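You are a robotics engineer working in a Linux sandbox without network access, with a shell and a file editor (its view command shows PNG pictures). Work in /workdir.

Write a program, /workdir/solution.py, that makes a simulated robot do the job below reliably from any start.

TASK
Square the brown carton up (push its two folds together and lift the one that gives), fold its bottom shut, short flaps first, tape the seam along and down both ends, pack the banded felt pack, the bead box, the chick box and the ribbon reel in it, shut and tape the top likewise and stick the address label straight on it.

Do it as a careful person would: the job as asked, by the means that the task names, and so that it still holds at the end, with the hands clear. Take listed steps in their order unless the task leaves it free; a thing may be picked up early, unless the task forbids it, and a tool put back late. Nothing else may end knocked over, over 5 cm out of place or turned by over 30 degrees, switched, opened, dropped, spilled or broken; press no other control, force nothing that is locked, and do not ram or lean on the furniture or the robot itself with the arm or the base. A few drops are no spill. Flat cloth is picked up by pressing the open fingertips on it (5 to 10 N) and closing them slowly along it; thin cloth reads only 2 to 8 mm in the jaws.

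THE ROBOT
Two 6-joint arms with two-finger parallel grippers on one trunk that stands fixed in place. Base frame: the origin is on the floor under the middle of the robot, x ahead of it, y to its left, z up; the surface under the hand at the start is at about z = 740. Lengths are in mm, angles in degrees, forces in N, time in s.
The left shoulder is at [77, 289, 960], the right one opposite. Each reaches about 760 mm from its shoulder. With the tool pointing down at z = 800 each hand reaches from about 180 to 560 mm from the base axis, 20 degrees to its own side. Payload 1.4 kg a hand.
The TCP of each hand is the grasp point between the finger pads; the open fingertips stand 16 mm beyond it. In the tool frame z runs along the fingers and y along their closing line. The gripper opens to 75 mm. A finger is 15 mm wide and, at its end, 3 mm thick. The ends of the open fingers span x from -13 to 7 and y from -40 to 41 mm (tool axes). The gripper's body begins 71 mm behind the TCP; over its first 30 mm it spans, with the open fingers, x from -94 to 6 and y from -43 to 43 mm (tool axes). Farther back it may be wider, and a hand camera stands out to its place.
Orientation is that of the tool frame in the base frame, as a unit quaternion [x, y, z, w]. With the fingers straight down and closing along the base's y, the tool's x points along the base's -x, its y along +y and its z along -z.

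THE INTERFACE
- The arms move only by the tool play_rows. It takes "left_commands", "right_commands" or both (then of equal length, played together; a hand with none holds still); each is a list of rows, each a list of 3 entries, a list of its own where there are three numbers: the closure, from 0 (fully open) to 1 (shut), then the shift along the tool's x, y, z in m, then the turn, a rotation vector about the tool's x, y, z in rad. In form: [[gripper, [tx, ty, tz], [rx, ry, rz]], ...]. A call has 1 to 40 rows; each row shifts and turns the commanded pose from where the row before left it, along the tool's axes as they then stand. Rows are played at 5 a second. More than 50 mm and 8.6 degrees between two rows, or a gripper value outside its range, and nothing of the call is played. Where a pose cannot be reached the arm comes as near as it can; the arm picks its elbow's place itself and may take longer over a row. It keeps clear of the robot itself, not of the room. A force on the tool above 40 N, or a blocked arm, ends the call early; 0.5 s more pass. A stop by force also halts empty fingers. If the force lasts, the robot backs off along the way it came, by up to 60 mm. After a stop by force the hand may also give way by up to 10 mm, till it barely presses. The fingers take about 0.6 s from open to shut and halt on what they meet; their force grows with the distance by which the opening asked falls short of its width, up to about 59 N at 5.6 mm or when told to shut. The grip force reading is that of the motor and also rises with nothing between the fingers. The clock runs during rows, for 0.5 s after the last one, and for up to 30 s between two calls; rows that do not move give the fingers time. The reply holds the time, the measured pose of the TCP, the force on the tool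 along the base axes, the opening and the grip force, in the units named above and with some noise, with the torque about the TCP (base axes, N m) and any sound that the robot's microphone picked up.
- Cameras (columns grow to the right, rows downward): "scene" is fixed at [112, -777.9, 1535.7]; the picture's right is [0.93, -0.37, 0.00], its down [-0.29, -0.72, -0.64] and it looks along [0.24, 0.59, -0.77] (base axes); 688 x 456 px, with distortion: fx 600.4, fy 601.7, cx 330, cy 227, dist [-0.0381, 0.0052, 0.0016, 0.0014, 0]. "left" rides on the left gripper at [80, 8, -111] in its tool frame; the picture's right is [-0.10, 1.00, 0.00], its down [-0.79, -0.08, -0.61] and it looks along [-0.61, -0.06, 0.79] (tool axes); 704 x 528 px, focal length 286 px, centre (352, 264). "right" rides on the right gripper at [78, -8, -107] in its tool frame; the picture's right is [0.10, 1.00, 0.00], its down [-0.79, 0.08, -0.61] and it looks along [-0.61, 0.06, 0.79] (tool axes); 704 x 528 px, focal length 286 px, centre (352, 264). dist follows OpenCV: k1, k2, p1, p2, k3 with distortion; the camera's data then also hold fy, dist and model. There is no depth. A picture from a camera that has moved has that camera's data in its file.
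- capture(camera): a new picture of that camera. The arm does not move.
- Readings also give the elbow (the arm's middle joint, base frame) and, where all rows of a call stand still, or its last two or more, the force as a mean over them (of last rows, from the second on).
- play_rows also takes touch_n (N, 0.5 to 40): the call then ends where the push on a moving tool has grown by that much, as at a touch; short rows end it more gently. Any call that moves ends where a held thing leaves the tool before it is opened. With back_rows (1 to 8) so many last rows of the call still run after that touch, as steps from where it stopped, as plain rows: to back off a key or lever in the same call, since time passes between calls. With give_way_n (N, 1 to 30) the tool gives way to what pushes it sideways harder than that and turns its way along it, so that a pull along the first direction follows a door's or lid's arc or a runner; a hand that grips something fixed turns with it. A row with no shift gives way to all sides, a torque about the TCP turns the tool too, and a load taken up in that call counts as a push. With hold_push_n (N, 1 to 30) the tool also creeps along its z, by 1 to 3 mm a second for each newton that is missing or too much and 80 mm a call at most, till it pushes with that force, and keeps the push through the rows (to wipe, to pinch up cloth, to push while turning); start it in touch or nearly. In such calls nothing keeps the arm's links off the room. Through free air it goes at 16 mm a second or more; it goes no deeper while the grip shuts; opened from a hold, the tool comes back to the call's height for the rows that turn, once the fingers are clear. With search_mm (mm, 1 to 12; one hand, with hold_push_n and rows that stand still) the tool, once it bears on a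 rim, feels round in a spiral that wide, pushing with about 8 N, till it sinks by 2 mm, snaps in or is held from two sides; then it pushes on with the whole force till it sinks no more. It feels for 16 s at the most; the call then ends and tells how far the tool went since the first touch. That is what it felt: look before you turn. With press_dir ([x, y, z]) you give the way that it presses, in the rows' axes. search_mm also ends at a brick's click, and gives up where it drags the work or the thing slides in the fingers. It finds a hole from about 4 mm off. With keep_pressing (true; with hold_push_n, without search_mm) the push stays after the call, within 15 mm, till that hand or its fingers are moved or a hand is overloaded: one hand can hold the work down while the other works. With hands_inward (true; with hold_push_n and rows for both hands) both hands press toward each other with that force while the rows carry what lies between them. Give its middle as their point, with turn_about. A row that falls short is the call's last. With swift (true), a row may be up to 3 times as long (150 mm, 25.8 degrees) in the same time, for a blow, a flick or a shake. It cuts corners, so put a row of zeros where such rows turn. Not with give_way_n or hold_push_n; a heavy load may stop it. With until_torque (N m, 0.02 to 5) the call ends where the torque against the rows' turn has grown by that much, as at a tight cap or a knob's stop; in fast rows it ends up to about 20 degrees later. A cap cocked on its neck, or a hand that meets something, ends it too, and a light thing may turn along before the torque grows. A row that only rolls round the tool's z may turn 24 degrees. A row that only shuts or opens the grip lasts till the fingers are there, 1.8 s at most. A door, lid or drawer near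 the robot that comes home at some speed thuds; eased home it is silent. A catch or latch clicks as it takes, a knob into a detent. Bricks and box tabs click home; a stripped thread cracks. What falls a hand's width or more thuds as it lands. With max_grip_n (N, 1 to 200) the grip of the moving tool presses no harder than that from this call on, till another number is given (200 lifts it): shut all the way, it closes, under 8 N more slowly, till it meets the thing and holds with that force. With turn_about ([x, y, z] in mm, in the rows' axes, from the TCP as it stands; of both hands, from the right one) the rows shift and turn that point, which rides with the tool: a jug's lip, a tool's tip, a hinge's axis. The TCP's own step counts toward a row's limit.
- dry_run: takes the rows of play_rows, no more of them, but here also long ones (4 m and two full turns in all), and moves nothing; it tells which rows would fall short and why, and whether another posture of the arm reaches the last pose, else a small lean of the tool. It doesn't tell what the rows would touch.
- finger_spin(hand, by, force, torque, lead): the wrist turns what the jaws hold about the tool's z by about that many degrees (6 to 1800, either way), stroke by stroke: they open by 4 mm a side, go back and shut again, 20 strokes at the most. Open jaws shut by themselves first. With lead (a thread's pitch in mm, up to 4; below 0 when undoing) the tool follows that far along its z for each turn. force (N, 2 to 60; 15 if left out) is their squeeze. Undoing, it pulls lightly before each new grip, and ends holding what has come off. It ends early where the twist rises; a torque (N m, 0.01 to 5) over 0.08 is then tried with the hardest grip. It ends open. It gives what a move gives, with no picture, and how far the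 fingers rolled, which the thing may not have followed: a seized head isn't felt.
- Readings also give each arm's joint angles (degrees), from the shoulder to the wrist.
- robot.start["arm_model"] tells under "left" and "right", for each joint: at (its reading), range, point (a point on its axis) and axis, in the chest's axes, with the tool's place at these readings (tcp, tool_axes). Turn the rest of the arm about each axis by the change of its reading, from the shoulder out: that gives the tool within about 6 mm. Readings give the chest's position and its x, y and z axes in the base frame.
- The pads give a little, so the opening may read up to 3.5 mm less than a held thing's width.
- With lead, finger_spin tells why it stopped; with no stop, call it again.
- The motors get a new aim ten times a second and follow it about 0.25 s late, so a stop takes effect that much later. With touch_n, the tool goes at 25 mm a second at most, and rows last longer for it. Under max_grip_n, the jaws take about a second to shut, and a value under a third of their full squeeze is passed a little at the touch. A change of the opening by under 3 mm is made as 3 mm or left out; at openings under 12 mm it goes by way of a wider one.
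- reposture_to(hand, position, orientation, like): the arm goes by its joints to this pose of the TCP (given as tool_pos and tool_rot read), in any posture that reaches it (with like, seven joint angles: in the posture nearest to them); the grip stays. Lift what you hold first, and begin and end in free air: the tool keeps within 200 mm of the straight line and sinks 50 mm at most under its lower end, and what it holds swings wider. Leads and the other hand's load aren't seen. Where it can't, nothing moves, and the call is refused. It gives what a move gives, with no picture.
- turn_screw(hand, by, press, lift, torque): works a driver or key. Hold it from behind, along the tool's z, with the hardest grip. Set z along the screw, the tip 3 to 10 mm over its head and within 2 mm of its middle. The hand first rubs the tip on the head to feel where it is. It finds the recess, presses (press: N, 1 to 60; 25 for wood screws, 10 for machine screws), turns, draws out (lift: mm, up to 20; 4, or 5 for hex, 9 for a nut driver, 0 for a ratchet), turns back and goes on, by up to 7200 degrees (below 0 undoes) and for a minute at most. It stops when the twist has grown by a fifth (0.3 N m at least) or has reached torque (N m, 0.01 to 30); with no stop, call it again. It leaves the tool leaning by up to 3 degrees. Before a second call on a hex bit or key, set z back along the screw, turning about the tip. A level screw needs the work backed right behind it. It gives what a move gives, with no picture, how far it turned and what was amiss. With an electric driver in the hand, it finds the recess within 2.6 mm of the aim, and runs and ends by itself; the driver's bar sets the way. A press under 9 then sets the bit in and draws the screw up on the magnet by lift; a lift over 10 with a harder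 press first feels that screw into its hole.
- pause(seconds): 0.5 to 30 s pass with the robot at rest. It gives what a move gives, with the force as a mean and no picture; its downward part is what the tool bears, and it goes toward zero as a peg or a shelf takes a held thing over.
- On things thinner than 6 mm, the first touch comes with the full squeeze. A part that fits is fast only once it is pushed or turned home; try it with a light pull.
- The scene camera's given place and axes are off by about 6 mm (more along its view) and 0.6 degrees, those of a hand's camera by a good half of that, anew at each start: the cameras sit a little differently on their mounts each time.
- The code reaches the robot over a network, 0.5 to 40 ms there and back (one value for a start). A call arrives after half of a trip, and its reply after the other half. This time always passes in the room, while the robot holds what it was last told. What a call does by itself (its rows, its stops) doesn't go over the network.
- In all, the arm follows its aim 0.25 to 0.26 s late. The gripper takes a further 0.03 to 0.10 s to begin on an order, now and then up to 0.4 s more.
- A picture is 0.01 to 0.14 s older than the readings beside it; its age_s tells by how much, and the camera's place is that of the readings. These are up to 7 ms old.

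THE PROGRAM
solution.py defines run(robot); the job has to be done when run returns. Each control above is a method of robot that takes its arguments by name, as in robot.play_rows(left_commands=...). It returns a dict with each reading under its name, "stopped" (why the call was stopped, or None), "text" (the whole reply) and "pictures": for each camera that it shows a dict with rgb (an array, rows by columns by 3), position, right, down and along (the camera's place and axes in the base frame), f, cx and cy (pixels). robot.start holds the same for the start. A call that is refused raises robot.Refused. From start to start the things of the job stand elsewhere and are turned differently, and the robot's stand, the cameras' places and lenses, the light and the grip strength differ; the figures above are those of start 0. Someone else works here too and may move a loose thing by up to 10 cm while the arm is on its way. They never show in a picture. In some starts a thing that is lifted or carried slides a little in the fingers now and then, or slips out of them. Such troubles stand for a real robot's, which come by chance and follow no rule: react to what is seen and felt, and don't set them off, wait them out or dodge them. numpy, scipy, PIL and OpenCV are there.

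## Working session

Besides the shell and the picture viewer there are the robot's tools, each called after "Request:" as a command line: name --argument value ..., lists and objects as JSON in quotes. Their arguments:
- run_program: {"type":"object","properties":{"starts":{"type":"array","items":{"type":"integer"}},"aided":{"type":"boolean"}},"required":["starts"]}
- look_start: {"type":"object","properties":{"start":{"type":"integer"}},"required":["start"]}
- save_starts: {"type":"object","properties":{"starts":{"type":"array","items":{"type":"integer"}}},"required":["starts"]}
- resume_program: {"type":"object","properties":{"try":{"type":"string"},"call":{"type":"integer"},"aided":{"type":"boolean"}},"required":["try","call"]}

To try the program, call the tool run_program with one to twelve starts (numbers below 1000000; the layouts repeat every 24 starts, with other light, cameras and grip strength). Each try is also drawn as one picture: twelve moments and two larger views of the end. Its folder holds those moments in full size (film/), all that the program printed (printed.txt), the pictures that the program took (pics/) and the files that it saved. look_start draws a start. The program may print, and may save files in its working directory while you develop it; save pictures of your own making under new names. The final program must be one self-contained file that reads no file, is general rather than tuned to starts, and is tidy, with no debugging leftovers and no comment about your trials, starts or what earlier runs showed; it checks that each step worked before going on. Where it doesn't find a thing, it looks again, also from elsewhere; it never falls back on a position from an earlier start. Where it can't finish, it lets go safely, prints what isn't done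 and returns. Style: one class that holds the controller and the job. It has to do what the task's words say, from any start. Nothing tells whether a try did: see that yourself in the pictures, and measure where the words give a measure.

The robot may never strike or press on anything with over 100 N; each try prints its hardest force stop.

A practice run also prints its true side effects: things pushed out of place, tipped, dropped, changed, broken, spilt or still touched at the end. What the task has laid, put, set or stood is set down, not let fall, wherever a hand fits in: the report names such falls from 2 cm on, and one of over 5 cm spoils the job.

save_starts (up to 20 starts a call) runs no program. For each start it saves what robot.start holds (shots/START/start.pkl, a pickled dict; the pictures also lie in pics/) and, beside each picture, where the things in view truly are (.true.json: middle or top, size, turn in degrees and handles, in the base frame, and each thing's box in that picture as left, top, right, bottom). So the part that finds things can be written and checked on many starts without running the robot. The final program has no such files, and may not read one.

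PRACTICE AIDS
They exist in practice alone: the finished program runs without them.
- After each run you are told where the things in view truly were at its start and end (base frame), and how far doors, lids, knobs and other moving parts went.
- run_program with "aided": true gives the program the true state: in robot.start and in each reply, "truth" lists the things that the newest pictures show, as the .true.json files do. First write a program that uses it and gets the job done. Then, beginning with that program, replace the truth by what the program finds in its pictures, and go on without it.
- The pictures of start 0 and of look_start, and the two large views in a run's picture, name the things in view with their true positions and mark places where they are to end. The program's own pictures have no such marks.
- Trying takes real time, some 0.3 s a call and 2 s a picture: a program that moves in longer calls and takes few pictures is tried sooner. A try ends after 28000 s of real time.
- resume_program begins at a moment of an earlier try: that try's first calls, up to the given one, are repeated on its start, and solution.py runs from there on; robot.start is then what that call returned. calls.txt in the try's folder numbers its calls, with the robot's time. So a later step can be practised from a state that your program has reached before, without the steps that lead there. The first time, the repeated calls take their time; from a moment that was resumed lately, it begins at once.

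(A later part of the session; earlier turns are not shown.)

View /workdir/v/o.png

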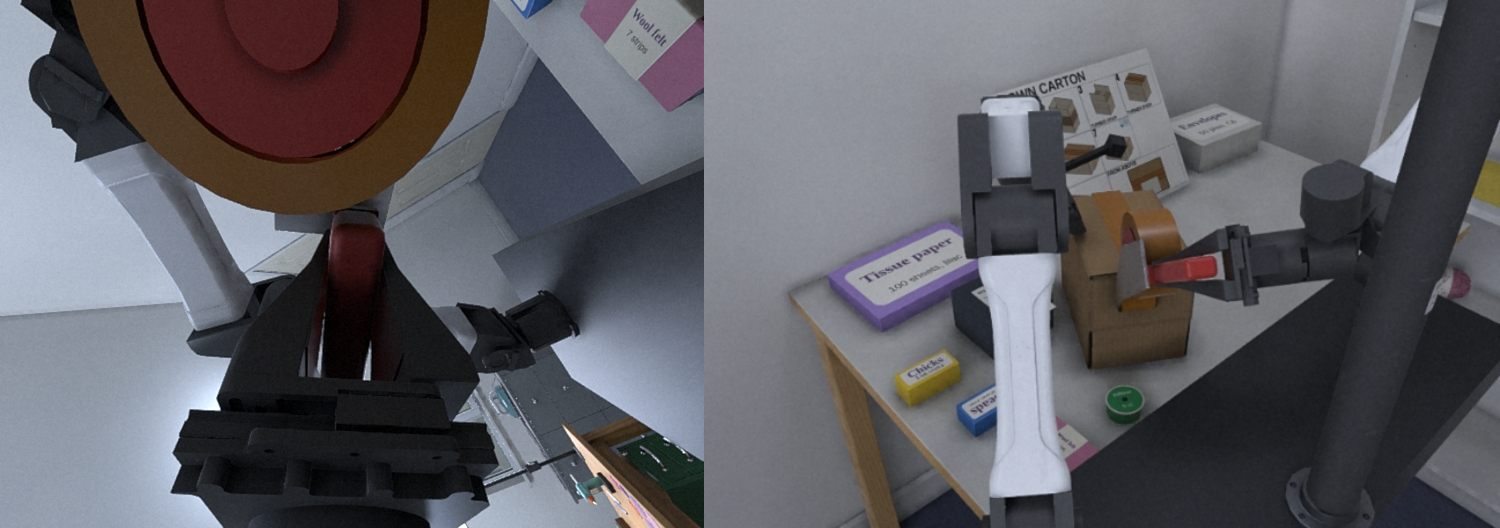

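```bash
cd /workdir; for r in 133 134; do echo == $r; head -16 runs/${r}_start*/log.txt | cut -c1-130; done; cat > solution.py <<'E'
import sys; sys.path.insert(0,'/workdir')
from x3 import *
@guarded
def run(robot):
    g=Dev(robot,None,at=(132,276,34)); g.attempt=1
    lane=g.new_lane(); c,B=lane['box']; a0=g.aim['right'].copy()
    def A_(y=0,z=14,t=-52,yaw=0,p=0,x=0): return g.gun_aim(c+B@vec(122+x,y,z),B@turn(Z,yaw)@rolling(t),B@vec(-p,0,0))
    def r(**k):
        g.play({'right':[a0+A_(**k)-A_()]},mm=6); p,R=g.pose('right',None,g.gun_in_hand[0]); G=B.T@R@g.gun_in_hand[1]
        g.say(k,'at',f1(B.T@(p-c)),'tau %.0f yaw %.1f'%(arctan(G[0,0],-G[2,0]),arctan(G[0,2],abs(G[1,2]))),f1(B.T@g.push('right',g.gun_in_hand[0])),g.reading['heard'])
    for p in (.5,1,1.5,2): r(p=p,z=14-2*p)
    for z in (5,0,-5,-10,-15,-20): r(p=2,z=z)
E
```

```text
== 133
277 536.8 12 5.5 5 at [117.8 2.6 15.4] [-6.4 -0.7 1.0] None
278 537.7 10 5.5 5 at [118.5 2.1 13.6] [-5.6 -0.7 0.5] None
279 539.1 10 9 5 at [99.1 16.9 13.5] [-7.0 -0.2 0.9] None
280 540.4 10 5.5 -4 at [100.4 5.1 6.4] [-4.7 -0.3 1.5] None
281 541.5 22 5.5 0 at [100.3 5.7 19.5] [-3.5 1.5 3.4] None
282 542.6 32 5.5 0 at [98.9 7.1 32.7] [-4.4 1.7 3.6] None
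283 543.6 40 5.5 0 at [98.6 7.5 42.0] [-5.1 1.1 3.3] None
284 544.7 27 5.5 0 at [99.8 3.2 36.8] [-6.6 -0.9 1.3] None
285 546.0 14 5.5 0 at [100.7 1.9 20.7] [-5.0 -1.0 0.5] None
286 547.4 -1 5.5 0 at [100.7 2.8 2.4] [-4.1 -0.1 0.7] None
== 134
277 537.0 22 5 0 at [119.3 -1.3 21.1] [-5.2 -0.0 2.1] None
278 537.9 30 5 0 at [119.1 -0.8 27.7] [-3.3 2.0 3.6] None
279 538.8 37 5 0 at [112.0 3.5 39.8] [-3.6 2.7 3.9] None
280 539.8 43 5 0 at [100.3 9.7 45.2] [-3.8 2.5 3.9] None
281 540.9 47 3 0 at [91.6 14.9 59.8] [-1.0 2.6 2.9] None
FAIL Trouble('the tape gun ran off the seam') [('roll', 115), ('roll', 1917)]
```

Request:
resume_program --try "132_start34" --call 276 --aided true

```text
start 34: the program ran to its end; ended at 543 s after 10 calls; force stops 0; side effects: post carton back bottom is still touched; post gun is still touched; picture: runs/140_start34/film.png
truly, at the start (base frame, mm): brown carton middle [374.0, -277.0, 742.0], turned -98.0 degrees; banded felt pack middle [258.0, 103.0, 753.0], turned -178.0 degrees; brown carton inside top [333.0, -271.0, 818.0], turned -98.0 degrees; bead box middle [517.0, -132.0, 754.0], turned 26.0 degrees; chick box middle [393.0, -88.0, 757.0], turned -112.0 degrees; ribbon reel middle [366.0, 30.0, 752.0], turned -42.0 degrees; address label middle [488.0, 5.0, 815.0], turned -90.0 degrees; brown carton left wall middle [379.0, -242.0, 748.0], turned to 2.0 degrees (shut 90.0, open 0.0); brown carton left bottom flap middle [297.0, -231.0, 748.0], turned to 0.0 degrees (shut 90.0, open 0.0); brown carton front bottom flap middle [289.0, -265.0, 742.0], turned to 0.0 degrees (shut 90.0, open 0.0); brown carton left top flap middle [461.0, -253.0, 748.0], turned to 0.0 degrees (shut 90.0, open 0.0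); brown carton back wall middle [354.0, -425.0, 751.0], turned to 178.0 degrees (shut 90.0, open 0.0); brown carton back bottom flap middle [269.0, -414.0, 751.0], turned to 0.0 degrees (shut 90.0, open 0.0); brown carton front top flap middle [460.0, -288.0, 742.0], turned to 0.0 degrees (shut 90.0, open 0.0); brown carton back top flap middle [440.0, -437.0, 751.0], turned to 0.0 degrees (shut 90.0, open 0.0); label feeder middle [514.0, 5.0, 777.0], turned -90.0 degrees
truly, at the end (base frame, mm): banded felt pack middle [258.0, 103.0, 753.0], turned -178.0 degrees; brown carton inside top [413.0, -152.0, 906.0], turned -29.0 degrees; bead box middle [382.0, 136.0, 754.0], turned 89.0 degrees; chick box middle [485.0, 166.0, 757.0], turned -91.0 degrees; ribbon reel middle [261.0, -12.0, 752.0], turned -116.0 degrees; address label middle [488.0, 5.0, 815.0], turned -90.0 degrees; brown carton back bottom flap middle [433.0, -119.0, 912.0], turned to 90.4 degrees (shut 90.0, open 0.0); brown carton back wall middle [452.0, -86.0, 864.0], turned to 90.7 degrees (shut 90.0, open 0.0); red tape gun middle [242.0, -34.0, 969.0], turned -30.0 degrees; brown carton left bottom flap middle [349.0, -117.0, 906.0], turned to 93.1 degrees (shut 90.0, open 0.0); brown carton right bottom flap middle [479.0, -188.0, 905.0], turned to 94.3 degrees (shut 90.0, open 0.0); brown carton front bottom flap middle [394.0, -186.0, 912.0], turned to 90.5 degrees (shut 90.0, open 0.0); brown carton left wall middle [316.0, -98.0, 864.0], turned to 89.3 degrees (shut 90.0, open 0.0); brown carton right wall middle [512.0, -207.0, 864.0], turned to 89.3 degrees (shut 90.0, open 0.0); brown carton back top flap middle [452.0, -86.0, 778.0], turned to 1.1 degrees (shut 90.0, open 0.0);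 brown carton left top flap middle [316.0, -98.0, 782.0], turned to -0.0 degrees (shut 90.0, open 0.0)
truly, parts that move: brown carton left wall turns from 90 (shut) to 0 (open) degrees: 2 at the start, 2 to 89.3 on the way, 89.3 at the end; brown carton left bottom flap turns from 90 (shut) to 0 (open) degrees: 0 at the start, 0 to 93.5 on the way, 93.1 at the end; brown carton front bottom flap turns from 90 (shut) to 0 (open) degrees: 0 at the start, 0 to 90.5 on the way, 90.5 at the end; brown carton left top flap turns from 90 (shut) to 0 (open) degrees: 0 at the start, 0 to 0 on the way, -0 at the end; brown carton back wall turns from 90 (shut) to 0 (open) degrees: 178 at the start, 90.7 to 178 on the way, 90.7 at the end; brown carton back bottom flap turns from 90 (shut) to 0 (open) degrees: 0 at the start, 0 to 90.5 on the way, 90.4 at the end; brown carton front top flap turns from 90 (shut) to 0 (open) degrees: 0 at the start, 0 to 0 on the way, 0 at the end; brown carton back top flap turns from 90 (shut) to 0 (open) degrees: 0 at the start, 0 to 1.1 on the way, 1.1 at the end
```

```bash
cd /workdir; cat runs/140_start34/log.txt | cut -c1-170
```

```text
277 536.6 {'p': 0.5, 'z': 13.0} at [122.7 -0.6 11.6] tau -52 yaw -0.3 [-3.7 0.4 4.5] None
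278 537.3 {'p': 1, 'z': 12} at [121.9 -0.5 11.0] tau -52 yaw -0.2 [-4.0 0.7 4.4] None
279 538.0 {'p': 1.5, 'z': 11.0} at [120.6 0.6 10.6] tau -53 yaw -0.0 [-4.5 0.4 4.2] None
280 538.9 {'p': 2, 'z': 10} at [118.2 1.2 9.9] tau -53 yaw -0.0 [-3.8 1.6 4.6] None
281 539.6 {'p': 2, 'z': 5} at [118.1 1.2 5.1] tau -53 yaw -0.0 [-3.8 1.6 4.6] None
282 540.3 {'p': 2, 'z': 0} at [118.1 1.4 0.4] tau -53 yaw -0.0 [-3.9 1.4 4.5] None
283 541.1 {'p': 2, 'z': -5} at [118.2 1.3 -4.3] tau -53 yaw -0.0 [-4.0 1.3 4.5] None
284 541.8 {'p': 2, 'z': -10} at [118.3 1.7 -7.7] tau -53 yaw -0.2 [-4.3 0.6 4.6] None
285 542.5 {'p': 2, 'z': -15} at [118.4 1.1 -13.6] tau -53 yaw -0.3 [-3.6 1.5 5.2] None
286 543.3 {'p': 2, 'z': -20} at [118.1 1.3 -17.6] tau -53 yaw -0.3 [-3.6 1.3 5.2] None
```

```bash
cd /workdir; cat > /tmp/down.py <<'E'
import sys; sys.path.insert(0,'/workdir')
from x3 import *
g=Dev(None,None,at=1); rows=[]
for run in sys.argv[1:]:
  for d in sorted(glob.glob('/workdir/runs/%s_start*'%run)):
    out=[]
    for c in sorted(int(os.path.basename(f)[:-3]) for f in glob.glob(d+'/state/*.pk')):
        st=pickle.load(open(d+'/state/%d.pk'%c,'rb'))
        ok=st['held']['right'] and st['held']['right'][0]=='gun' and st['box'] is not None
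        if ok:
            g.__dict__.update(st); C,B=g.box; B=B*A(-1,-1,1); p,R=g.pose('right',None,g.gun_in_hand[0]); p=B.T@(p-C); G=B.T@R@g.gun_in_hand[1]
            ok=92<p[0]<145 and abs(p[1])<20 and -20<p[2]<70 and arctan(G[0,0],-G[2,0])<-48
        if ok:
            h=g.reading.get('heard') or ''; out.append((p,''.join(w[0] for w in re.findall('rip|snap',h)).replace('s','S'))); k=c; z=C[2]
        elif out:
            if len(out)>4:
                n=sum(len(h)>0 for p,h in out if p[2]<47)
                rows.append((n,'%s %s %s '%(run,d[-2:],'B' if z>830 else 'T')+' '.join(('x%d'%p[0] if p[2]>52 else '%d'%p[2])+':%+.0f%s'%(p[1],h) for p,h in out[:11])))
            out=[]
for n,r in sorted(rows): print(n,r)
E
python3 /tmp/down.py 138 132 127
```

```text
0 127 37 T x94:-0r x100:+1 x112:+3 x113:+4 x106:+6 x107:+4 x110:+2 x111:+1
0 138 36 B x98:+3r x115:+1 47:+5 40:+3 35:-0 24:-2 16:-1 13:-2 12:-4 13:-7 13:-10
0 138 83 T x93:+2 x105:-1r x125:-7 x138:-10 45:-2 43:-5 26:-3 13:-1 12:-1 12:-3 13:-7
1 127 29 B x97:+1r x101:+2 50:+4 43:+6 42:+5 40:+3r 26:-0 12:-1 -1:-1
1 127 30 T x96:+1r x101:+1 x119:+3 45:+6 39:+4 39:+3r 27:-2 15:-2 0:-1
1 127 40 B x93:+0 x99:-0r x115:-1 47:+2 44:+1 40:-1r 29:-1 14:-1 0:-1
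1 132 32 B x92:+0r x102:+1 50:+3 45:+1 42:+3r 37:+3 24:-1 11:-1 -5:-1
1 132 32 T x93:-2r x93:-1 x93:-1 x98:+1 x102:+2 x122:-2 48:-1 45:+1 42:+2r 25:+0 13:-2
1 132 34 B x94:+2 x99:+1r x112:+4 47:+3 39:+4 36:+1r 22:-0 13:-1 -1:-0
1 138 79 T x95:+1r x101:+1 x121:-1 46:+3 46:+2 41:-1 26:-2 15:-2r -1:-2
2 127 37 B x94:+3 x100:+1r x112:+1 50:+1 41:+2r 34:+6 25:+4r 13:+0 -2:-0
2 127 41 T x97:+1r x103:+2 51:+4 44:+2 47:+0 46:-1r 21:-0 9:-1 -2:-0rSr
2 132 46 T x92:-1 x97:+1r x105:+1 x124:-1 49:-5 47:-0 43:+2r 28:-0r 13:+0 -1:+0
2 138 36 B x96:+1 x100:+3r x116:+3 45:+4 40:+1 41:+4r 29:+2r 14:-2 0:-1 -4:-1 -3:-2
2 138 78 B x97:+1r x103:+1 x120:+0 48:+4 44:+4 40:+3r 25:-1 14:-2r 0:-1
2 138 79 B x94:+0r x101:+0 51:+1 44:+4 43:+4 41:+2r 26:-0r 12:-0 -3:-2 -5:-2 -5:-2
2 138 81 B x98:+1 x103:+2r x117:+1 47:+3 41:+3 40:+3r 27:-2r 14:-2 0:-1 -3:-1 -3:-3
3 127 24 B x92:+2 x100:+2r x120:-2 48:+0 42:+0 41:-1r 29:-1r 14:-2 0:-1r
3 127 29 B x92:-0r x98:+3 x114:+4 47:+5 41:+4 38:+1r 28:-1r 14:-1 -1:-1r
3 127 30 B x95:+3r x101:-1 x122:+1 46:-1 45:+2 40:-1r 27:-0r 15:-1 0:-0r
3 127 30 T x92:+1r x97:+1 x115:+3 46:+0 44:+1 43:+0r 28:-3 14:-1r -3:-0Sr
3 127 31 B x96:+1r x101:+2 51:-0 45:+7 43:+4 42:+3r 28:-2 12:-2r -3:-0r
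3 127 31 T x93:+3r x101:+1 x119:+2 42:+8 43:+5 42:+4r 28:-2r 13:-3 0:-0rSr
3 127 33 B x92:+2 x97:+2r x105:+2 49:+2 45:+4 45:+5 42:+2r 28:-1r 15:-1 -1:-0r
3 127 33 T x94:+2r x101:+2 50:+2 38:+11 42:+6 41:+3r 27:-3r 14:-2 -2:-1rSr
3 127 35 B x94:+3r x104:+0 x123:-0 46:+4 44:+4 43:+2r 28:-2r 15:-2 -1:-1r
3 127 37 T x93:+2r x100:+1 x119:-2 45:+2 45:+0 41:-3r 27:-2r 13:-2 0:-1rSr
3 127 38 B x92:+2 x97:+2r x118:+3 45:+1 44:+2 42:+2r 29:-1r 15:-1 0:-1r
3 127 38 T x96:+1r x101:+1 x118:+3 46:+3 45:+3 42:+2r 27:-1r 13:-1 -2:-2rSr
3 127 40 B x93:+0 x99:+1r x115:+1 46:+1 44:+1 42:+1r 30:-0r 14:-1 0:+0r
3 127 40 B x93:-0 x99:+1r x118:-0 48:-1 44:+1 40:-0r 28:-1r 13:-1 0:-0r
3 127 41 B x96:+1r x102:+0 x119:+1 46:+4 39:+3 36:+1r 24:+0r 11:+2 -3:-1r
3 127 76 B x96:+3r x103:+3 x122:+2 41:+8 41:+6 40:+1r 29:-2r 16:-1 0:-2r
3 127 76 T x95:+2r x104:+1 x120:+1 45:+4 44:+0 42:-2r 28:-3r 14:-2 0:-0rSr
3 127 80 B x97:+2r x102:+2 51:-0 43:+2 43:+2 38:+2r 25:-1r 10:-2 -3:-1r
3 127 80 T x97:+1r x101:+1 51:+3 39:+9 42:+4 40:+3r 26:-3r 12:-2 -2:-2rSr
3 132 25 B x92:+2 x97:+2r x109:+1 x124:-1 47:+4 45:+2 41:-0r 29:-2r 14:-1 -2:-0r
3 132 25 T x98:+2r x106:+1 x125:+1 46:+2 46:-2 44:-2r 28:-2r 13:-2 0:-1rSr
3 132 26 B x96:+1 x104:+2r x121:-0 46:+4 43:+2 42:+1r 29:+1r 15:-0 0:-1r
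3 132 26 T x96:+2r x101:+2 x119:+1 41:+6 43:+5 42:+2r 28:-1r 14:-2 0:-1rSr
3 132 27 B x95:+2r x99:+3 x108:+4 43:+3 38:+9 39:+5r 38:+5 27:-2r 12:-1 -3:-2r
3 132 27 T x93:+3 x98:+3r x108:+5 44:+4 38:+9 38:+2 36:-1r 24:-3r 10:+2 -1:+3rSr
3 132 28 B x94:+1 x103:+1r x121:+1 46:+3 44:+1 42:-2r 27:-2r 16:-2 -1:-1r
3 132 28 T x93:+1r x100:+2 x115:+1 45:+2 45:+1 42:-3r 27:-4r 14:-2 0:-0rSr
3 132 28 T x95:+1r x99:+2 x117:-1 46:+2 43:+1 42:-2r 27:-2r 14:-2 -2:+3rSr
3 132 34 T x95:+2r x99:+3 x109:+4 46:+4 41:+8 40:+6 39:+3r 27:-2r 14:-2 0:-2rSr
3 132 36 B x97:+2 x104:+1r x119:-2 51:+0 41:+1r 37:+5 28:+2r 13:-0 -1:-1r
3 132 39 B x99:+0 x104:+2r x114:+4 43:+6 42:+5 42:+3 39:+1r 26:-2r 13:-1 -3:+2r
3 132 39 T x98:+2r x106:-0 x125:-0 45:+3 45:+2 42:+2r 25:-2 12:-1r -2:-1Sr
3 132 42 B x94:+1 x100:+2r x111:+4 x125:-0 43:+3 42:+2 41:+3r 31:+1 14:-1r 0:-1r
3 132 42 T x95:+2r x99:+1 x110:+3 x124:+1 43:+4 41:+2 40:+1r 28:-1r 15:-1 -1:-1rSr
3 132 43 B x96:+1 x103:+1r x122:-0 43:+4 40:+3 39:-0r 26:-2r 12:-2 0:-0r
3 132 43 T x97:+1r x102:+1 x118:+1 44:+3 44:+1 41:-1r 26:-1r 14:-1 -1:-2rSr
3 132 45 B x101:+2r x109:+4 44:+2 39:+7 37:+5r 38:+8 28:+7r 14:+5 -2:+6r
3 132 45 T x96:+2r x102:+2 x122:-1 47:-3 49:-1 46:-3r 25:+0r 12:+1 -1:+1rSr
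3 132 46 B x97:+1r x101:+1 51:+2 47:+2 44:+3 40:+3r 27:-0r 12:-1 -1:-1r
3 138 32 B x95:+2r x101:+2 50:+3 43:+3 42:+4 40:+2r 26:-2r 11:-2 -3:-0r
3 138 34 B x96:+2 x103:+2r x122:-2 46:+6 43:+0 41:+1r 27:-1r 14:-2 0:-0r
3 138 34 T x99:+2 x117:+1 44:+6 42:+5 41:+1r 28:-2r 13:-2 0:-1rSr
3 138 36 B 40:+10 42:+6 37:+1r 24:+1r 14:-0 0:-2r
3 138 44 B x95:+1r x100:+3 x115:+5 46:+6 43:+5 42:+3r 27:-1r 14:+0 0:+1r
3 138 47 B x98:+1r x103:+2 x120:+4 45:+3 41:+1 40:+4r 27:+1r 12:-0 -1:+0r
3 138 47 T x96:+2r x101:+2 x121:+2 42:+3 42:+1r 41:+1 27:-1r 12:-2 -2:-2rSr
3 138 77 B x97:+1 x103:+1r x120:+0 45:+4 44:+3 40:+2r 27:-0r 15:-1 0:-1r
3 138 77 T x96:-0r x102:+1 x120:+1 47:+1 44:+1 41:-1r 27:-2 14:-1r 0:-1rSr
3 138 79 B x93:+0r x102:-0 51:+1 44:+3 41:+4 38:+3r 26:-1r 10:-2 -2:-2r
3 138 81 B x94:+2r x97:+1 x117:+1 44:+2 42:+4 39:+1r 26:-1r 13:-1 -1:-1r
3 138 81 T x95:+2r x101:+1 x121:+1 44:+5 46:+2 41:-1r 27:-1r 14:-1 -1:-1rSr
3 138 83 B x97:+2r x107:+0 x126:-0 48:+1 44:+2 41:+1r 28:-2r 14:-1 -1:-0r
3 138 85 B x95:+1r x101:+1 x119:-0 44:+4 38:+4 37:+4r 26:+0r 12:+0 -3:-1r
3 138 85 T x96:+2r x99:+2 x111:+6 49:+2 38:+7 40:+4r 40:+3 28:-2r 13:-2 -3:-1rSr
4 127 24 T x94:+1r x99:+3 x113:+2 46:+2 43:+2 40:-0r 25:-1r 13:-1r -2:-1Sr
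4 127 35 T x94:+3r x100:+2 x122:+1 43:+7 44:+2 43:-0r 28:-2r 14:-2r 0:-1Sr
4 138 44 T x97:+1r x102:+2 x121:+2 47:-0 45:+3 41:-0r 27:-1r 14:-1r 0:+1Sr
4 138 78 T x93:+1r x98:+3 x106:+6 44:+6 38:+11 42:+4r 41:+6 29:-1r 13:-1r 0:-0Sr
4 138 83 T x93:+2 x102:+1r x120:+0 46:+1 44:-0 42:-2r 27:-4r 14:-2r 0:+7Sr
```

```bash
cd /workdir; wc -l src/*.py; cat src/38_room.py; cat src/90_job.py
```

```text
   209 src/10_geometry.py
   129 src/20_carton.py
    37 src/25_gun.py
    32 src/27_goods.py
   241 src/28_sight.py
   403 src/30_control.py
   285 src/35_look.py
   107 src/38_room.py
    70 src/40_square.py
   190 src/50_turn.py
    75 src/60_fold.py
   290 src/70_tape.py
   165 src/80_pack.py
    93 src/85_label.py
   106 src/90_job.py
  2432 total

    # ------------------------------------------------------------------ making room

    def ashore(self, block):
        """How far a level block stays from the table's near and left edges; beyond them, zero."""
        return max(((spots(block)[:, :2] - self.corner) * vec(1, -1)).min(), 0)

    def gap(self, names, zones):
        """How far some things stay from some zones."""
        return min(block_gaps(spots(block), zones).min() for name in names for block in bulk(name, self.places[name]).values())

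    def work_zones(self, work):
        """Where the opened carton stands while it is shut, is turned over, and stands while it is packed."""
        return [patch((*work, WORK_AZIMUTH), -135, 135, 100), patch((*work, 0), -125, 115, 105), patch(PACKING, -125, 125, 95)]

    def flat_zones(self, goal):
        """Where the flat carton and the fingers go as it is drawn to a place, squared there and taken to be shut."""
        start, squared = self.places["flat carton"], vec(*goal[:2] + SLIDE * heading(goal[2])[:2], goal[2])
        return ([patch(between(start, goal, share), -110, 260, 124) for share in np.linspace(0.1, 1, 6)] + [patch(goal, -145, 290, 25)]
                + [patch(place, -115, 115, 120) for place in np.linspace(squared, (*self.work, WORK_AZIMUTH - 180), 4)[:3]])

    def choose_work(self, best):
        """The place near the best one for both hands at which the carton has the most room while it is shut."""

        def dislike(work):
            zones = self.work_zones(work)
            return (np.linalg.norm((work - best) / vec(12, 30)) ** 2 + np.maximum(25 - self.gap(["feeder"], zones), 0) / 3
                    + (self.ashore(patch((*work, WORK_AZIMUTH), -100, 100, 65)) == 0) * (450 - work[0]) / 5
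                    + sum(self.gap([name], zones) < 0 for name in GOODS if name in self.blocks))

        self.work = min(best + np.column_stack(combinations((-10, 0, 10), range(-45, 31, 15))), key=dislike)

    def awkwardness(self, goal):
        """How ill a place suits the squaring: for the arms' reach, the table's edge and the things that are in the way."""
        steps = [(2, 0, 0, 14, 0), (2, 18, 1, 0, 0), (30, 6, 0, 0, 0), (80, 4, 0, 0, 0), (105, 4, 0, 0, SLIDE)]
        ways, zones = self.squaring(on_table(goal), steps, dict.fromkeys(SIDE, 0)), self.flat_zones(goal)
        fixed = self.surroundings("table", "carton", *GOODS)
        shortfalls = [(16 - margin(way["aims"]).min()) / 5 for way in ways.values()]
        shortfalls += [(20 - self.clearance(hand, way["q"], fixed, way["opening"]).min()) / 8 for hand, way in ways.items()]
        shortfalls += [(15 - self.gap(["feeder", "gun"], zones)) / 6, (15 - self.gap(["feeder"], [patch(goal, SLIDE - 195, 0, 124)])) / 6,
                       (370 + max(-190 - goal[1], 0) / 2 + 3 * max(goal[2] + 90, 0) - goal[0]) / 15,
                       3 * (self.ashore(patch(goal, -125, 270, 70)) == 0)]
        return (np.maximum(shortfalls, 0) ** 2).sum()

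    def squaring_place(self, leeway):
        """The flat carton's own place if that is nearly as good as the best one near it, else the best one."""
        place = self.places["flat carton"]
        best = min(np.column_stack(combinations(range(350, 451, 20), range(-240, -89, 25), (-96, -90))),
                   key=lambda goal: self.awkwardness(goal) + np.linalg.norm(goal - place) / 100 + np.linalg.norm(goal - FLAT_PLACE) / 70
                   + 0.7 * sum(self.gap([name], self.flat_zones(goal)) < 10 for name in GOODS))
        near = np.linalg.norm((place - best) * vec(1, 1, 2)) < 4 * leeway
        return place if near or self.awkwardness(place) < self.awkwardness(best) + leeway else best

    def free_places(self, name, zones, near):
        """Places for a thing that lie clear of the zones and of the other things, the roomiest and nearest first."""
        others = [footprint(block) for block in self.surroundings("table", name)]
        x, y, azimuth = combinations(np.arange(200, 620, 15), np.arange(-680, 380, 15), range(-90, 90, 30))
        points = np.column_stack([x, y, 0 * x + TABLE])[:, None] + spots((0 * Z, np.eye(3), GOODS[name])) @ np.swapaxes(turn(Z, azimuth), 1, 2)
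        room = block_gaps(points, others).min(1)
        free = block_gaps(points, others + zones).min(1) > 20
        dislike = np.maximum(55 - room, 0) / 8 + np.hypot(x - near[0], y - near[1]) / 60
        for index in np.flatnonzero(free)[np.argsort(dislike[free])]:
            place = vec(x[index], y[index], azimuth[index])
            if self.ashore(bulk(name, place)[name]) > 14:
                yield place

    def tidy(self, zones):
        for name in sorted(GOODS, key=lambda name: self.places[name][1]):
            self.achieve(f"move the {name} out of the way", lambda: self.move_thing(
                name, chain(self.free_places(name, zones, STORE), self.free_places(name, [], STORE))), lambda: self.gap([name], zones) >= 8)

    def plan_drag(self, poses, arms, push=7, above=50):
        """Ways on which both hands press on a face, far apart, and draw it along; a function gives its middle and axes."""
        steps = [(0, above, 0), (0, 4, 0), *[(share, 0, push) for share in (0, 0.33, 0.67, 1)], (1, 4, 0), (1, above, 0)]
        tools, blocks, choices = ATTITUDES[ATTITUDES[:, 2, 2] < -cos(30)], self.surroundings("carton", "table"), []
        for arm in arms:
            arm = arm * np.sign((poses(0.33)[1] @ arm)[1])
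            with suppress(Trouble):
                choices.append(self.plan_both("draw the carton", {hand: dict(point=TIP, opening=0, touching=True, knots=[
                    press_knot(poses(share)[0] + poses(share)[1] @ (height * Z + SIDE[hand] * arm), Z, force, blocks, tools)
                    for share, height, force in steps]) for hand in SIDE}))
                choices[-1]["left"]["cost"] += (200 - np.linalg.norm(arm)) / 4
        return min(choices, key=lambda ways: sum(way["cost"] for way in ways.values()), default={"left": None})

    def draw_flat(self, goal):
        def place(share):
            start = self.places["flat carton"]
            return between(start, goal, share * 45 / max(abs(goal[2] - start[2]), 45))

        def face(share):
            origin, axes = on_table(place(share))
            return origin + axes @ vec(HALF_WIDTH, 0, 7), axes

        self.follow(self.approach("flat carton", lambda: self.plan_drag(face, DRAG_ARMS)), range(1, 8))
        self.note("flat carton", place(1))
        self.locate("flat carton")

    def make_room(self):
        """Move the goods that are in the way, and draw the flat carton to where the hands can square it."""
        self.choose_work(WORK)
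        for leeway in (2.5, 2.5, 3, 4, 6, 8):
            goal = self.squaring_place(leeway)
            self.tidy(self.work_zones(self.work) + self.flat_zones(goal))
            if goal is self.places["flat carton"]:
                return
            self.draw_flat(goal)
        raise Trouble("the flat carton doesn't come to where it has room")

    # ------------------------------------------------------------------ the job

    def look_round(self):
        """Find all things; what stands behind them is kept clear of as a whole."""
        self.blocks.update(things=(vec(500, 0, TABLE + 40), np.eye(3), vec(450, 900, 45)),
                           back=(vec(800, -250, 885), np.eye(3), vec(190, 330, 145)))
        missing = [name for name, score in self.survey(self.tour(5 * self.attempt)).items() if score < FAIR_MATCH - 0.1]
        if missing:
            self.forget(*TURNS, "carton")
            self.places = {}
            raise Trouble(f"the {missing[0]} can't be found")
        self.forget("things")
        self.gun_home = self.places["gun"]
        self.blocks["back"] = vec(self.places["feeder"][0] + 300, -100, 885), np.eye(3), vec(200, 500, 145)

    def put_down(self, hand):
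        """Set down what a hand holds."""
        name, _ = self.held[hand]
        if name == "gun":
            self.lay_gun()
        elif name in GOODS:
            self.set_down(hand, self.free_places(name, [], self.places[name]))

    def recover(self):
        """After trouble: ease the arms, let go of the carton, draw back, put down what is held and look at the carton."""
        self.play({hand: [self.rest(hand, self.angles(hand))] for hand in SIDE})
        for hand in SIDE:
            if self.held[hand] and self.held[hand][0] == "flap":
                self.let_go(hand, 40)
            self.draw_back(hand)
        self.set_commands()
        for hand in SIDE:
            if self.held[hand]:
                with suppress(Trouble):
                    self.put_down(hand)
        while self.lost:
            with suppress(Trouble):
                self.locate(self.lost.pop())
        if self.places:
            self.locate("carton" if self.box else "flat carton")

    def achieve(self, what, step, reached=None):
        """Do a step till it has reached its end; without a test for that, till it goes through."""
        last = None
        for attempt in range(ATTEMPTS):
            if reached and reached():
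                return
            self.attempt, self.cramped, last = attempt, isinstance(last, NoWay), None
            try:
                step()
                if not reached:
                    return
            except Trouble as trouble:
                print(f"Trouble while trying to {what}: {trouble}.")
                last = trouble
                try:
                    self.recover()
                except Trouble:
                    self.recover()
        if not (reached and reached()):
            raise Stuck(f"{ATTEMPTS} attempts to {what} have failed")

    def stands(self):
        return abs(self.box[1][2, 2]) > 0.7

    def steps(self):
        """The job: for each step its words, its action and, unless it checks itself, a test for its end."""

        def shut(end):
            return [(f"fold the {end}'s short flaps", self.fold_short, lambda: min(self.bends[1:3]) > 22),
                    (f"crease the {end}'s short flaps", self.crease_short, None),
                    (f"fold the {end}'s long flaps", self.fold_long, lambda: min(self.bends[3:5]) > 36),
                    (f"tape the {end}", self.seal, None)]

        return [("find the things", self.look_round, None),
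                ("turn the tape gun to the hand", self.ready_gun, self.gun_is_handy),
                ("square the carton up", self.square, lambda: self.box is not None),
                ("stand it bottom up", self.stand_bottom_up, self.stands),
                *shut("bottom"),
                ("lay the carton down", self.lay_down, lambda: not self.stands()),
                ("stand it top up", self.stand_top_up, self.stands),
                *[(f"pack the {name}", lambda name=name: self.pack(name), None) for name in STOWAGE],
                ("choose a place for the packed carton", lambda: self.choose_work(TOP_WORK), None),
                *shut("top"),
                ("put the tape gun back", lambda: self.slide_gun(self.gun_home), lambda: self.gun_lies_at(self.gun_home)),
                ("stick the label on", self.label, None),
                ("take the hands away", lambda: self.park(*SIDE), None)]

    def work_through(self):
        """Do the job; where it can't be finished, let go safely and tell what is left."""
        steps = self.steps()
        try:
            while steps:
                self.achieve(*steps[0])
                steps.pop(0)
            print("The carton is packed, taped and labelled.")
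        except Exception as trouble:
            print(f"Giving up: {trouble!r}. Not done: {'; '.join(step[0] for step in steps)}.")
            for last_step in (self.recover, lambda: self.park(*SIDE)):
                with suppress(Exception):
                    last_step()


def run(robot):
    Packer(robot).work_through()
```

```bash
cd /workdir; cat src/70_tape.py
```

```text
    # ------------------------------------------------------------------ the tape gun

    def gun_grip(self, place, heights):
        """Joint angles of the right arm for the taping grip on the lying gun, at these heights above it."""
        (origin, axes), (point, tool) = lying_gun(place), TAPING_GRIP
        return self.solve("right", origin + apply(axes, point) + times(heights, Z), axes @ tool)

    def grasp_gun(self, planner):
        """Take hold of the handle at the second knot of a way, and tell the way."""
        way = self.approach("gun", lambda: {"right": planner(self.places["gun"])})["right"]
        self.settle("right", way["q"][1])
        if self.attempt < 3 and not self.stays("gun", "right", way["q"][1]) or not 17 < self.jaws("right", 0) < 29:
            self.release_gun(way["q"][:1])
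            raise Trouble("the fingers missed the tape gun's handle")
        return way

    def release_gun(self, way_out):
        self.let_go("right", 48)
        self.play({"right": way_out + self.sag["right"]}, mm=20)

    def plan_slide(self, start, goal):
        """A way on which the hand takes the lying gun by its handle and slides it, about its roll, to a place."""
        along, pitch, roll, side = combinations((-180, -210, -235, -265), range(-40, 41, 10), (-24, -12, 0, 12, 24), (1, -1))
        tool = turn(X, roll) @ frame(times(sin(pitch), X) - times(cos(pitch), Z), times(side, X))
        dislike = np.abs(along + 235) / 60 + np.abs(pitch) / 30 + np.abs(roll) / 3
        others, knots, crowding = self.within_reach("gun", "table"), [], 0
        for share, height, lifted in [(0, 70, 0), (0, 0, 0), *[(share, 6, 1) for share in np.linspace(0, 1, 6)], (1, 0, 0), (1, 70, 0)]:
            origin, axes = gun = lying_gun(between(start, goal, share, ROLL))
            crowding += np.maximum(GUN_BALLS[:, 3] + 10 - block_gaps(origin + GUN_BALLS[:, :3] @ axes.T, others), 0).max()
            knots.append(dict(place=origin + apply(axes, times(along, X) + 32 * Y) + times(height - 2 + lifted * np.abs(roll), Z),
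                              axes=axes @ tool, dislike=dislike, blocks=others + [self.blocks["table"], *gun_blocks(gun).values()][:-1]))
        way = self.plan("right", knots, 0 * Z, 48, PARKED, rigid=True, touching=True)
        return way and {**way, "cost": way["cost"] + 2 * crowding, "goal": goal}

    def slide_gun(self, goal):
        """Slide the gun to a place, or as far toward it as the wrist can follow."""

        def planner(start):
            swing, ways = (goal[2] - start[2] + 180) % 360 - 180, []
            for swing in (swing, swing - 360 * np.sign(swing))[:1 + (abs(swing) > 90)]:
                for share in (1, 0.6, 0.3):
                    way = self.plan_slide(start, between(start, vec(*goal[:2], start[2] + swing), share, ROLL))
                    ways += [(way["cost"] + (1 - share) * (200 + abs(swing)) + abs(swing) / 4, way)] if way else []
            return min(ways, key=lambda entry: entry[0])[1] if ways else None

        if not planner(self.places["gun"]):
            return self.draw_clear("gun", planner)
        way = self.grasp_gun(planner)
        self.follow({"right": way}, range(2, 9), mm=12, deg=4)
        self.note("gun", way["goal"])
        self.release_gun(way["q"][9:])
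        if not self.glance("gun", ["right"]):
            self.locate("gun")

    def gun_lies_at(self, goal, mm=20, deg=9):
        first, last = (gun[0] + gun[1] @ ROLL for gun in map(lying_gun, (self.places["gun"], goal)))
        return np.linalg.norm(last - first) < mm and cos(goal[2] - self.places["gun"][2]) > cos(deg)

    def plan_take(self, place):
        """A way to the taping grip, which has the camera toward the gun's nose, and up with the gun."""
        q = self.gun_grip(place, [70, 0, 40, 90])
        room = min(margin(q).min(), self.clearance("right", q, self.surroundings("gun", "table")).min())
        return dict(q=q, opening=48, room=room) if room > 3 else None

    def handy_place(self):
        """A place near the one at which the gun was found, and from which the hand can take it for taping."""
        start = self.gun_home

        def moved(step):
            return start + step - np.pad(((turn(Z, start[2] + step[2]) - turn(Z, start[2])) @ ROLL)[:2], (0, 1))

        def room(step):
            aside = 0.1 if self.ashore(patch(moved(step), -150, -50, 110)) > 10 else -0.3
            return min((self.plan_take(moved(step)) or {"room": -20})["room"], 18) - np.abs(step) @ vec(0.04, -aside, 0.02)

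        return moved(max(np.column_stack(combinations((0, -40, -80), (0, -20), range(-20, 91, 5))), key=room))

    def gun_is_handy(self):
        way = self.plan_take(self.places["gun"])
        return bool(way) and self.gun_lies_at(self.handy_place(), *((40, 20) if way["room"] > 9 else ()))

    def ready_gun(self):
        self.slide_gun(self.handy_place())

    def take_gun(self):
        self.achieve("turn the tape gun to the hand", self.ready_gun, self.gun_is_handy)
        way = self.grasp_gun(self.plan_take)
        gun = lying_gun(self.places["gun"])
        position, tool = self.pose("right")
        point, axes = TAPING_GRIP
        held = tool.T @ gun[1]
        held = frame(held[:, 2] - Y * held[1, 2], held[:, 0] - Y * held[1, 0])
        self.gun_in_hand = -held @ (gun[1].T @ (position - gun[0]) * vec(1, 0, 1) + point * Y), held
        self.hold("right", "gun", load=np.column_stack([self.gun_in_hand[0] + GUN_BALLS[:, :3] @ held.T, GUN_BALLS[:, 3]]))
        self.gun_sight = self.view("right").mask("gun")
        self.play({"right": way["q"][2:] + self.sag["right"]}, mm=12)
        self.check_gun()

    def check_gun(self):
        """The hand's camera has to show the gun as it did when the jaws had shut on it, but for what a glare may hide."""
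        sight = self.view("right").mask("gun")
        less, more = sorted((sight.sum(), self.gun_sight.sum()))
        if (sight & self.gun_sight).sum() < max(0.85 * less, 0.5 * more):
            raise Trouble("the tape gun has slid in the fingers")

    def gun_aim(self, origin, axes, force=0 * Z, weight=GUN_WEIGHT):
        """The aim at which the held gun's roller stands at a place and pushes with a force."""
        point, held = self.gun_in_hand
        q = self.solve("right", origin, axes @ held.T, point)
        return self.loaded("right", q, force, point) + self.loaded("right", q, weight * Z, point + held @ GUN_MASS) - q

    def lay_gun(self):
        self.places["gun"] = self.handy_place()
        origin, axes = lying_gun(self.places["gun"])
        self.travel({"right": self.gun_aim(origin + 60 * Z, axes)})
        self.play({"right": [self.gun_aim(origin + 8 * Z, axes), self.gun_aim(origin, axes, weight=0)]}, mm=8)
        self.release_gun(self.gun_grip(self.places["gun"], [30, 70]))

    # ------------------------------------------------------------------ taping

    def roll(self, lane, along, height, tilt, into=None, push=0.0, feel=True, mm=6.0):
        """One step of the roller in the plane of the seam: it pushes into a face and keeps its place otherwise.

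        The lane holds the carton's pose, the force found so far, how far off its faces were felt, the tape's sounds
        and the number of steps since the last of them. Tells by how much the roller missed its place.
        """
        centre, axes = lane["box"]
        point = self.gun_in_hand[0]
        place, force = vec(along, 0, height) + lane["shift"], lane["force"]
        if into is not None:
            place, force = place + GUN_GIVE * into * push, force + into * (push - force @ into)
        aim, holding = [self.gun_aim(centre + axes @ place, axes @ rolling(tilt), axes @ force)], [self.aim["left"]]
        if not (self.play({"right": aim}, mm=mm) or self.play({"right": aim, "left": holding}, mm=mm)):
            raise Trouble("the tape gun was stopped")
        sounds = re.findall("rip|snap", str(self.reading["heard"]))
        lane.update(heard=lane["heard"] + sounds, silent=0 if sounds else lane["silent"] + 1)
        miss = place - axes.T @ (self.pose("right", point=point)[0] - centre)
        if np.linalg.norm(miss / vec(50, 25, 60)) > 1:
            raise Trouble("the tape gun ran off the seam")
        motion = self.jacobian("right", self.angles("right"), point) @ axes
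        lane["force"] = force + np.clip(0.8 * np.linalg.solve(1000 * motion.T @ (motion / STIFFNESS[:, None]), miss), -2, 2)
        if into is not None and feel:
            lane["shift"] = np.clip(lane["shift"] - into * (miss @ into), -12, 12)
        return miss

    def roller_angles(self, lane, along, height, tilt):
        centre, axes = lane["box"]
        return self.gun_aim(centre + axes @ vec(along, 0, height), axes @ rolling(tilt), weight=0)

    def new_lane(self):
        centre, axes = self.box
        return dict(box=(centre, axes * vec(-1, -1, 1)), force=0 * Z, shift=0 * Z, heard=[], silent=0)

    def hold_flaps(self):
        """The left hand's open fingertips catch both long flaps, shut them near their edges and hold the carton down."""

        def planner():
            blocks = self.surroundings("carton") + [whole_carton(self.box, (FLAP, 0))]
            knots = [hold_knot(self.box, *step, blocks) for step in ((75, 0), (45, 0), (25, 6), (10, 11), (0, 16))]
            beside = self.roller_angles(self.new_lane(), -98, ON_TOP, -5)
            return {"left": self.plan("left", knots, TIP, STROKE, beside, rigid=True, touching=True)}

        ways = self.approach("carton", planner)
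        self.track(ways, [3, 4], self.track(ways, [1, 2], gain=0.5, most=20), gain=0.5, most=20, opening=46)
        self.expect(self.box, SHUT, self.bends[5:])

    def plan_hold(self, lane):
        """A way on which the left hand's shut fingertips hold the carton down on its tape, out of the gun's way."""
        centre, axes = self.box
        blocks = self.surroundings("carton") + [whole_carton(self.box, (FLAP, 0))]
        beside = [self.roller_angles(lane, *step) for step in ((90, ON_TOP, -52), (ON_WALL, -3, -52), (ON_WALL, -3, -25))]
        tools, ways = ATTITUDES[ATTITUDES[:, 2, 2] < -cos(45)], []
        for along, across in ((0, 10), (25, 10), (0, 35), (25, 35), (-20, 35), (0, 55)):
            spot = centre + axes @ vec(along, across, HALF_HEIGHT + CARD / 2)
            knots = [press_knot(spot + height * Z, Z, force, blocks, tools) for height, force in ((40, 0), (3, 0), (0, 15))]
            ways.append(self.plan("left", knots, TIP, 0, dict(q=beside, opening=22), rigid=True, touching=True))
        return min(filter(None, ways), key=lambda way: way["cost"], default=None)

    def lane_room(self, lane):
        """How far the right arm stays from the ends of its joints and from the robot's beam while it tapes."""
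        q = np.array([self.roller_angles(lane, *step) for step in (
            (-152, -2, -3), (-ON_WALL, ON_TOP, -3), (5, ON_TOP, -32), (90, ON_TOP, -52), (ON_WALL, ON_TOP, -52), (ON_WALL, -3, -52),
            (ON_WALL, -3, -25), (ON_WALL + 40, 40, -40))])
        return min(margin(q).min(), self.clearance("right", q, [self.blocks["beam"]]).min() + 5)

    def tape_up(self, lane):
        """Stick the tape on the right end wall, roll up it and set the roller on the seam, from above if a flap is in the way."""
        centre, axes = lane["box"]
        self.travel({"right": self.gun_aim(centre + axes @ vec(-152, 0, -2), axes @ rolling(-3))})
        for along in (-145, -134):
            self.roll(lane, along, -3, -3)
        self.check_gun()
        for aside in (0, 5):
            lane["shift"][1] = aside
            for push in (3, 4.5, 6, 7, 8):
                if push <= 6 or not lane["heard"]:
                    self.roll(lane, -ON_WALL, -3, -3, X, push)
            self.roll(lane, -ON_WALL, 12, -3, X, 5.5)
            if lane["heard"]:
                break
        else:
            raise Trouble("the tape didn't take on the end wall")
        for height, push in ((30, 5), (43, 4.5), (48, 2)):
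            self.roll(lane, -ON_WALL, height, -3, X, push, feel=height < 40)
        if lane["heard"][-1] != "rip":
            raise Trouble("the tape broke on the end wall")
        lane["heard"] = ["rip"]
        self.roll(lane, -ON_WALL - 1, 58, -3, X, 1, feel=False)
        for steps in (((-118, 1), (-107, 1), (-103, 0)), ((-112, 0), (-114, 10), (-112, 20), (-104, 24), (-94, 22), (-92, 8))):
            for along, over in steps:
                self.roll(lane, along, ON_TOP + over, -3)
            for along, push in ((-101, 1), (-97, 4), (-89, 7), (-78, 9)):
                miss = self.roll(lane, max(along, steps[-1][0]), ON_TOP, -3, -Z, push)
            if miss[0] < 20:
                return
            lane.update(force=2 * Z, shift=lane["shift"] * X)
        raise Trouble("the roller doesn't get on to the seam")

    def tape_along(self, lane):
        """Roll along the seam. No tape is laid while the roller's middle runs in the gap, so a silent roller edges aside."""
        for along, tilt in ((-55, -12), (-25, -22), (5, -32), (35, -42), (65, -50), (90, -52)):
            self.roll(lane, along, ON_TOP, tilt, -Z, 8, mm=8)
            if lane["silent"]:
                lane["shift"][1] = -2 if lane["shift"][1] > 0 else 4
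                self.roll(lane, along + 6, ON_TOP, tilt, -Z, 8)

    def tape_down(self, lane):
        """Roll over the left edge and down the end wall; tells whether the tape came all this way in one piece."""
        for along, push, ease in ((98, 7, 1), (104, 4, 0.8), (117, 1, 0.6), (119, 1, 1), (121, 1, 1), (123, 1, 1), (125, 1, 1)):
            lane["force"][0] *= ease
            miss = self.roll(lane, along, ON_TOP, -52, -Z, push, feel=False)
            if miss[2] > 6 or along - miss[0] > 113:
                break
        lane["force"][2], lane["shift"][2] = 0, min(lane["shift"][2], 0)
        self.roll(lane, ON_WALL + 2, 50, -52, -X, 0, feel=False)
        for push in (2, 1, 0, 0):
            if self.roll(lane, ON_WALL, 44, -52, -X, push, feel=False)[2] > -7:
                break
        self.roll(lane, ON_WALL, 41, -52, -X, 5)
        lane["silent"] = 0
        for height in (27, 14, -1):
            whole = "snap" not in lane["heard"]
            self.roll(lane, ON_WALL, height, -52, -X, 5.5)
            while 1 < lane["silent"] < 6:
                lane["shift"][1] -= 3
                self.roll(lane, ON_WALL, height, -52, -X, 4.5, feel=False)
        return whole and lane["silent"] < 2

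    def cut_tape(self, lane):
        """Tip the blade into the tape till it snaps, and back off."""
        for push in (3.5, 1):
            for height, tilt in ((-1, -44), (-2, -37), (-3, -31), (-3, -25), (0, -18), (2, -12)):
                if lane["heard"][-1] == "rip":
                    self.roll(lane, ON_WALL, height, tilt, -X, push, feel=False)
            self.roll(lane, ON_WALL + 5, 0, -40, -X, 0, feel=False)
            if lane["heard"][-1] == "snap":
                return self.roll(lane, ON_WALL + 40, 40, -40, mm=12)
        raise Trouble("the tape wasn't cut")

    def tape(self):
        """With the gun in hand, tape up the right end wall, along the seam and down the left end wall, and cut."""
        lane = self.new_lane()
        holding = {"left": self.plan_hold(lane)}
        if not holding["left"] or self.lane_room(lane) < 2:
            raise NoWay("the hands find no way along the seam")
        self.hold_flaps()
        self.tape_up(lane)
        self.lift_off("left", 60 * Z - 50 * self.box[1][:, 0])
        self.park("left")
        self.tape_along(lane)
        self.arrive(holding)
        self.follow(holding, [1, 2])
        whole = self.tape_down(lane)
        self.cut_tape(lane)
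        self.lift_off("left", 50 * Z)
        self.park("left")
        if not whole:
            raise Trouble("the tape didn't come all the way")

    def seal(self):
        """Tape the seam, lay the gun down and see whether the tape covers the seam all along."""
        self.bring(self.work, WORK_AZIMUTH)
        self.achieve("take the tape gun", self.take_gun)
        self.tape()
        self.lay_gun()
        colours = self.on_top(self.locate("carton"))
        taped = (np.abs(colours - np.nanmedian(colours)) > 0.08).any(0)
        if min(self.bends[3:5]) < 72 or taped[:, 33:42].mean() < 0.85:
            raise Trouble("the tape doesn't hold the seam")
```

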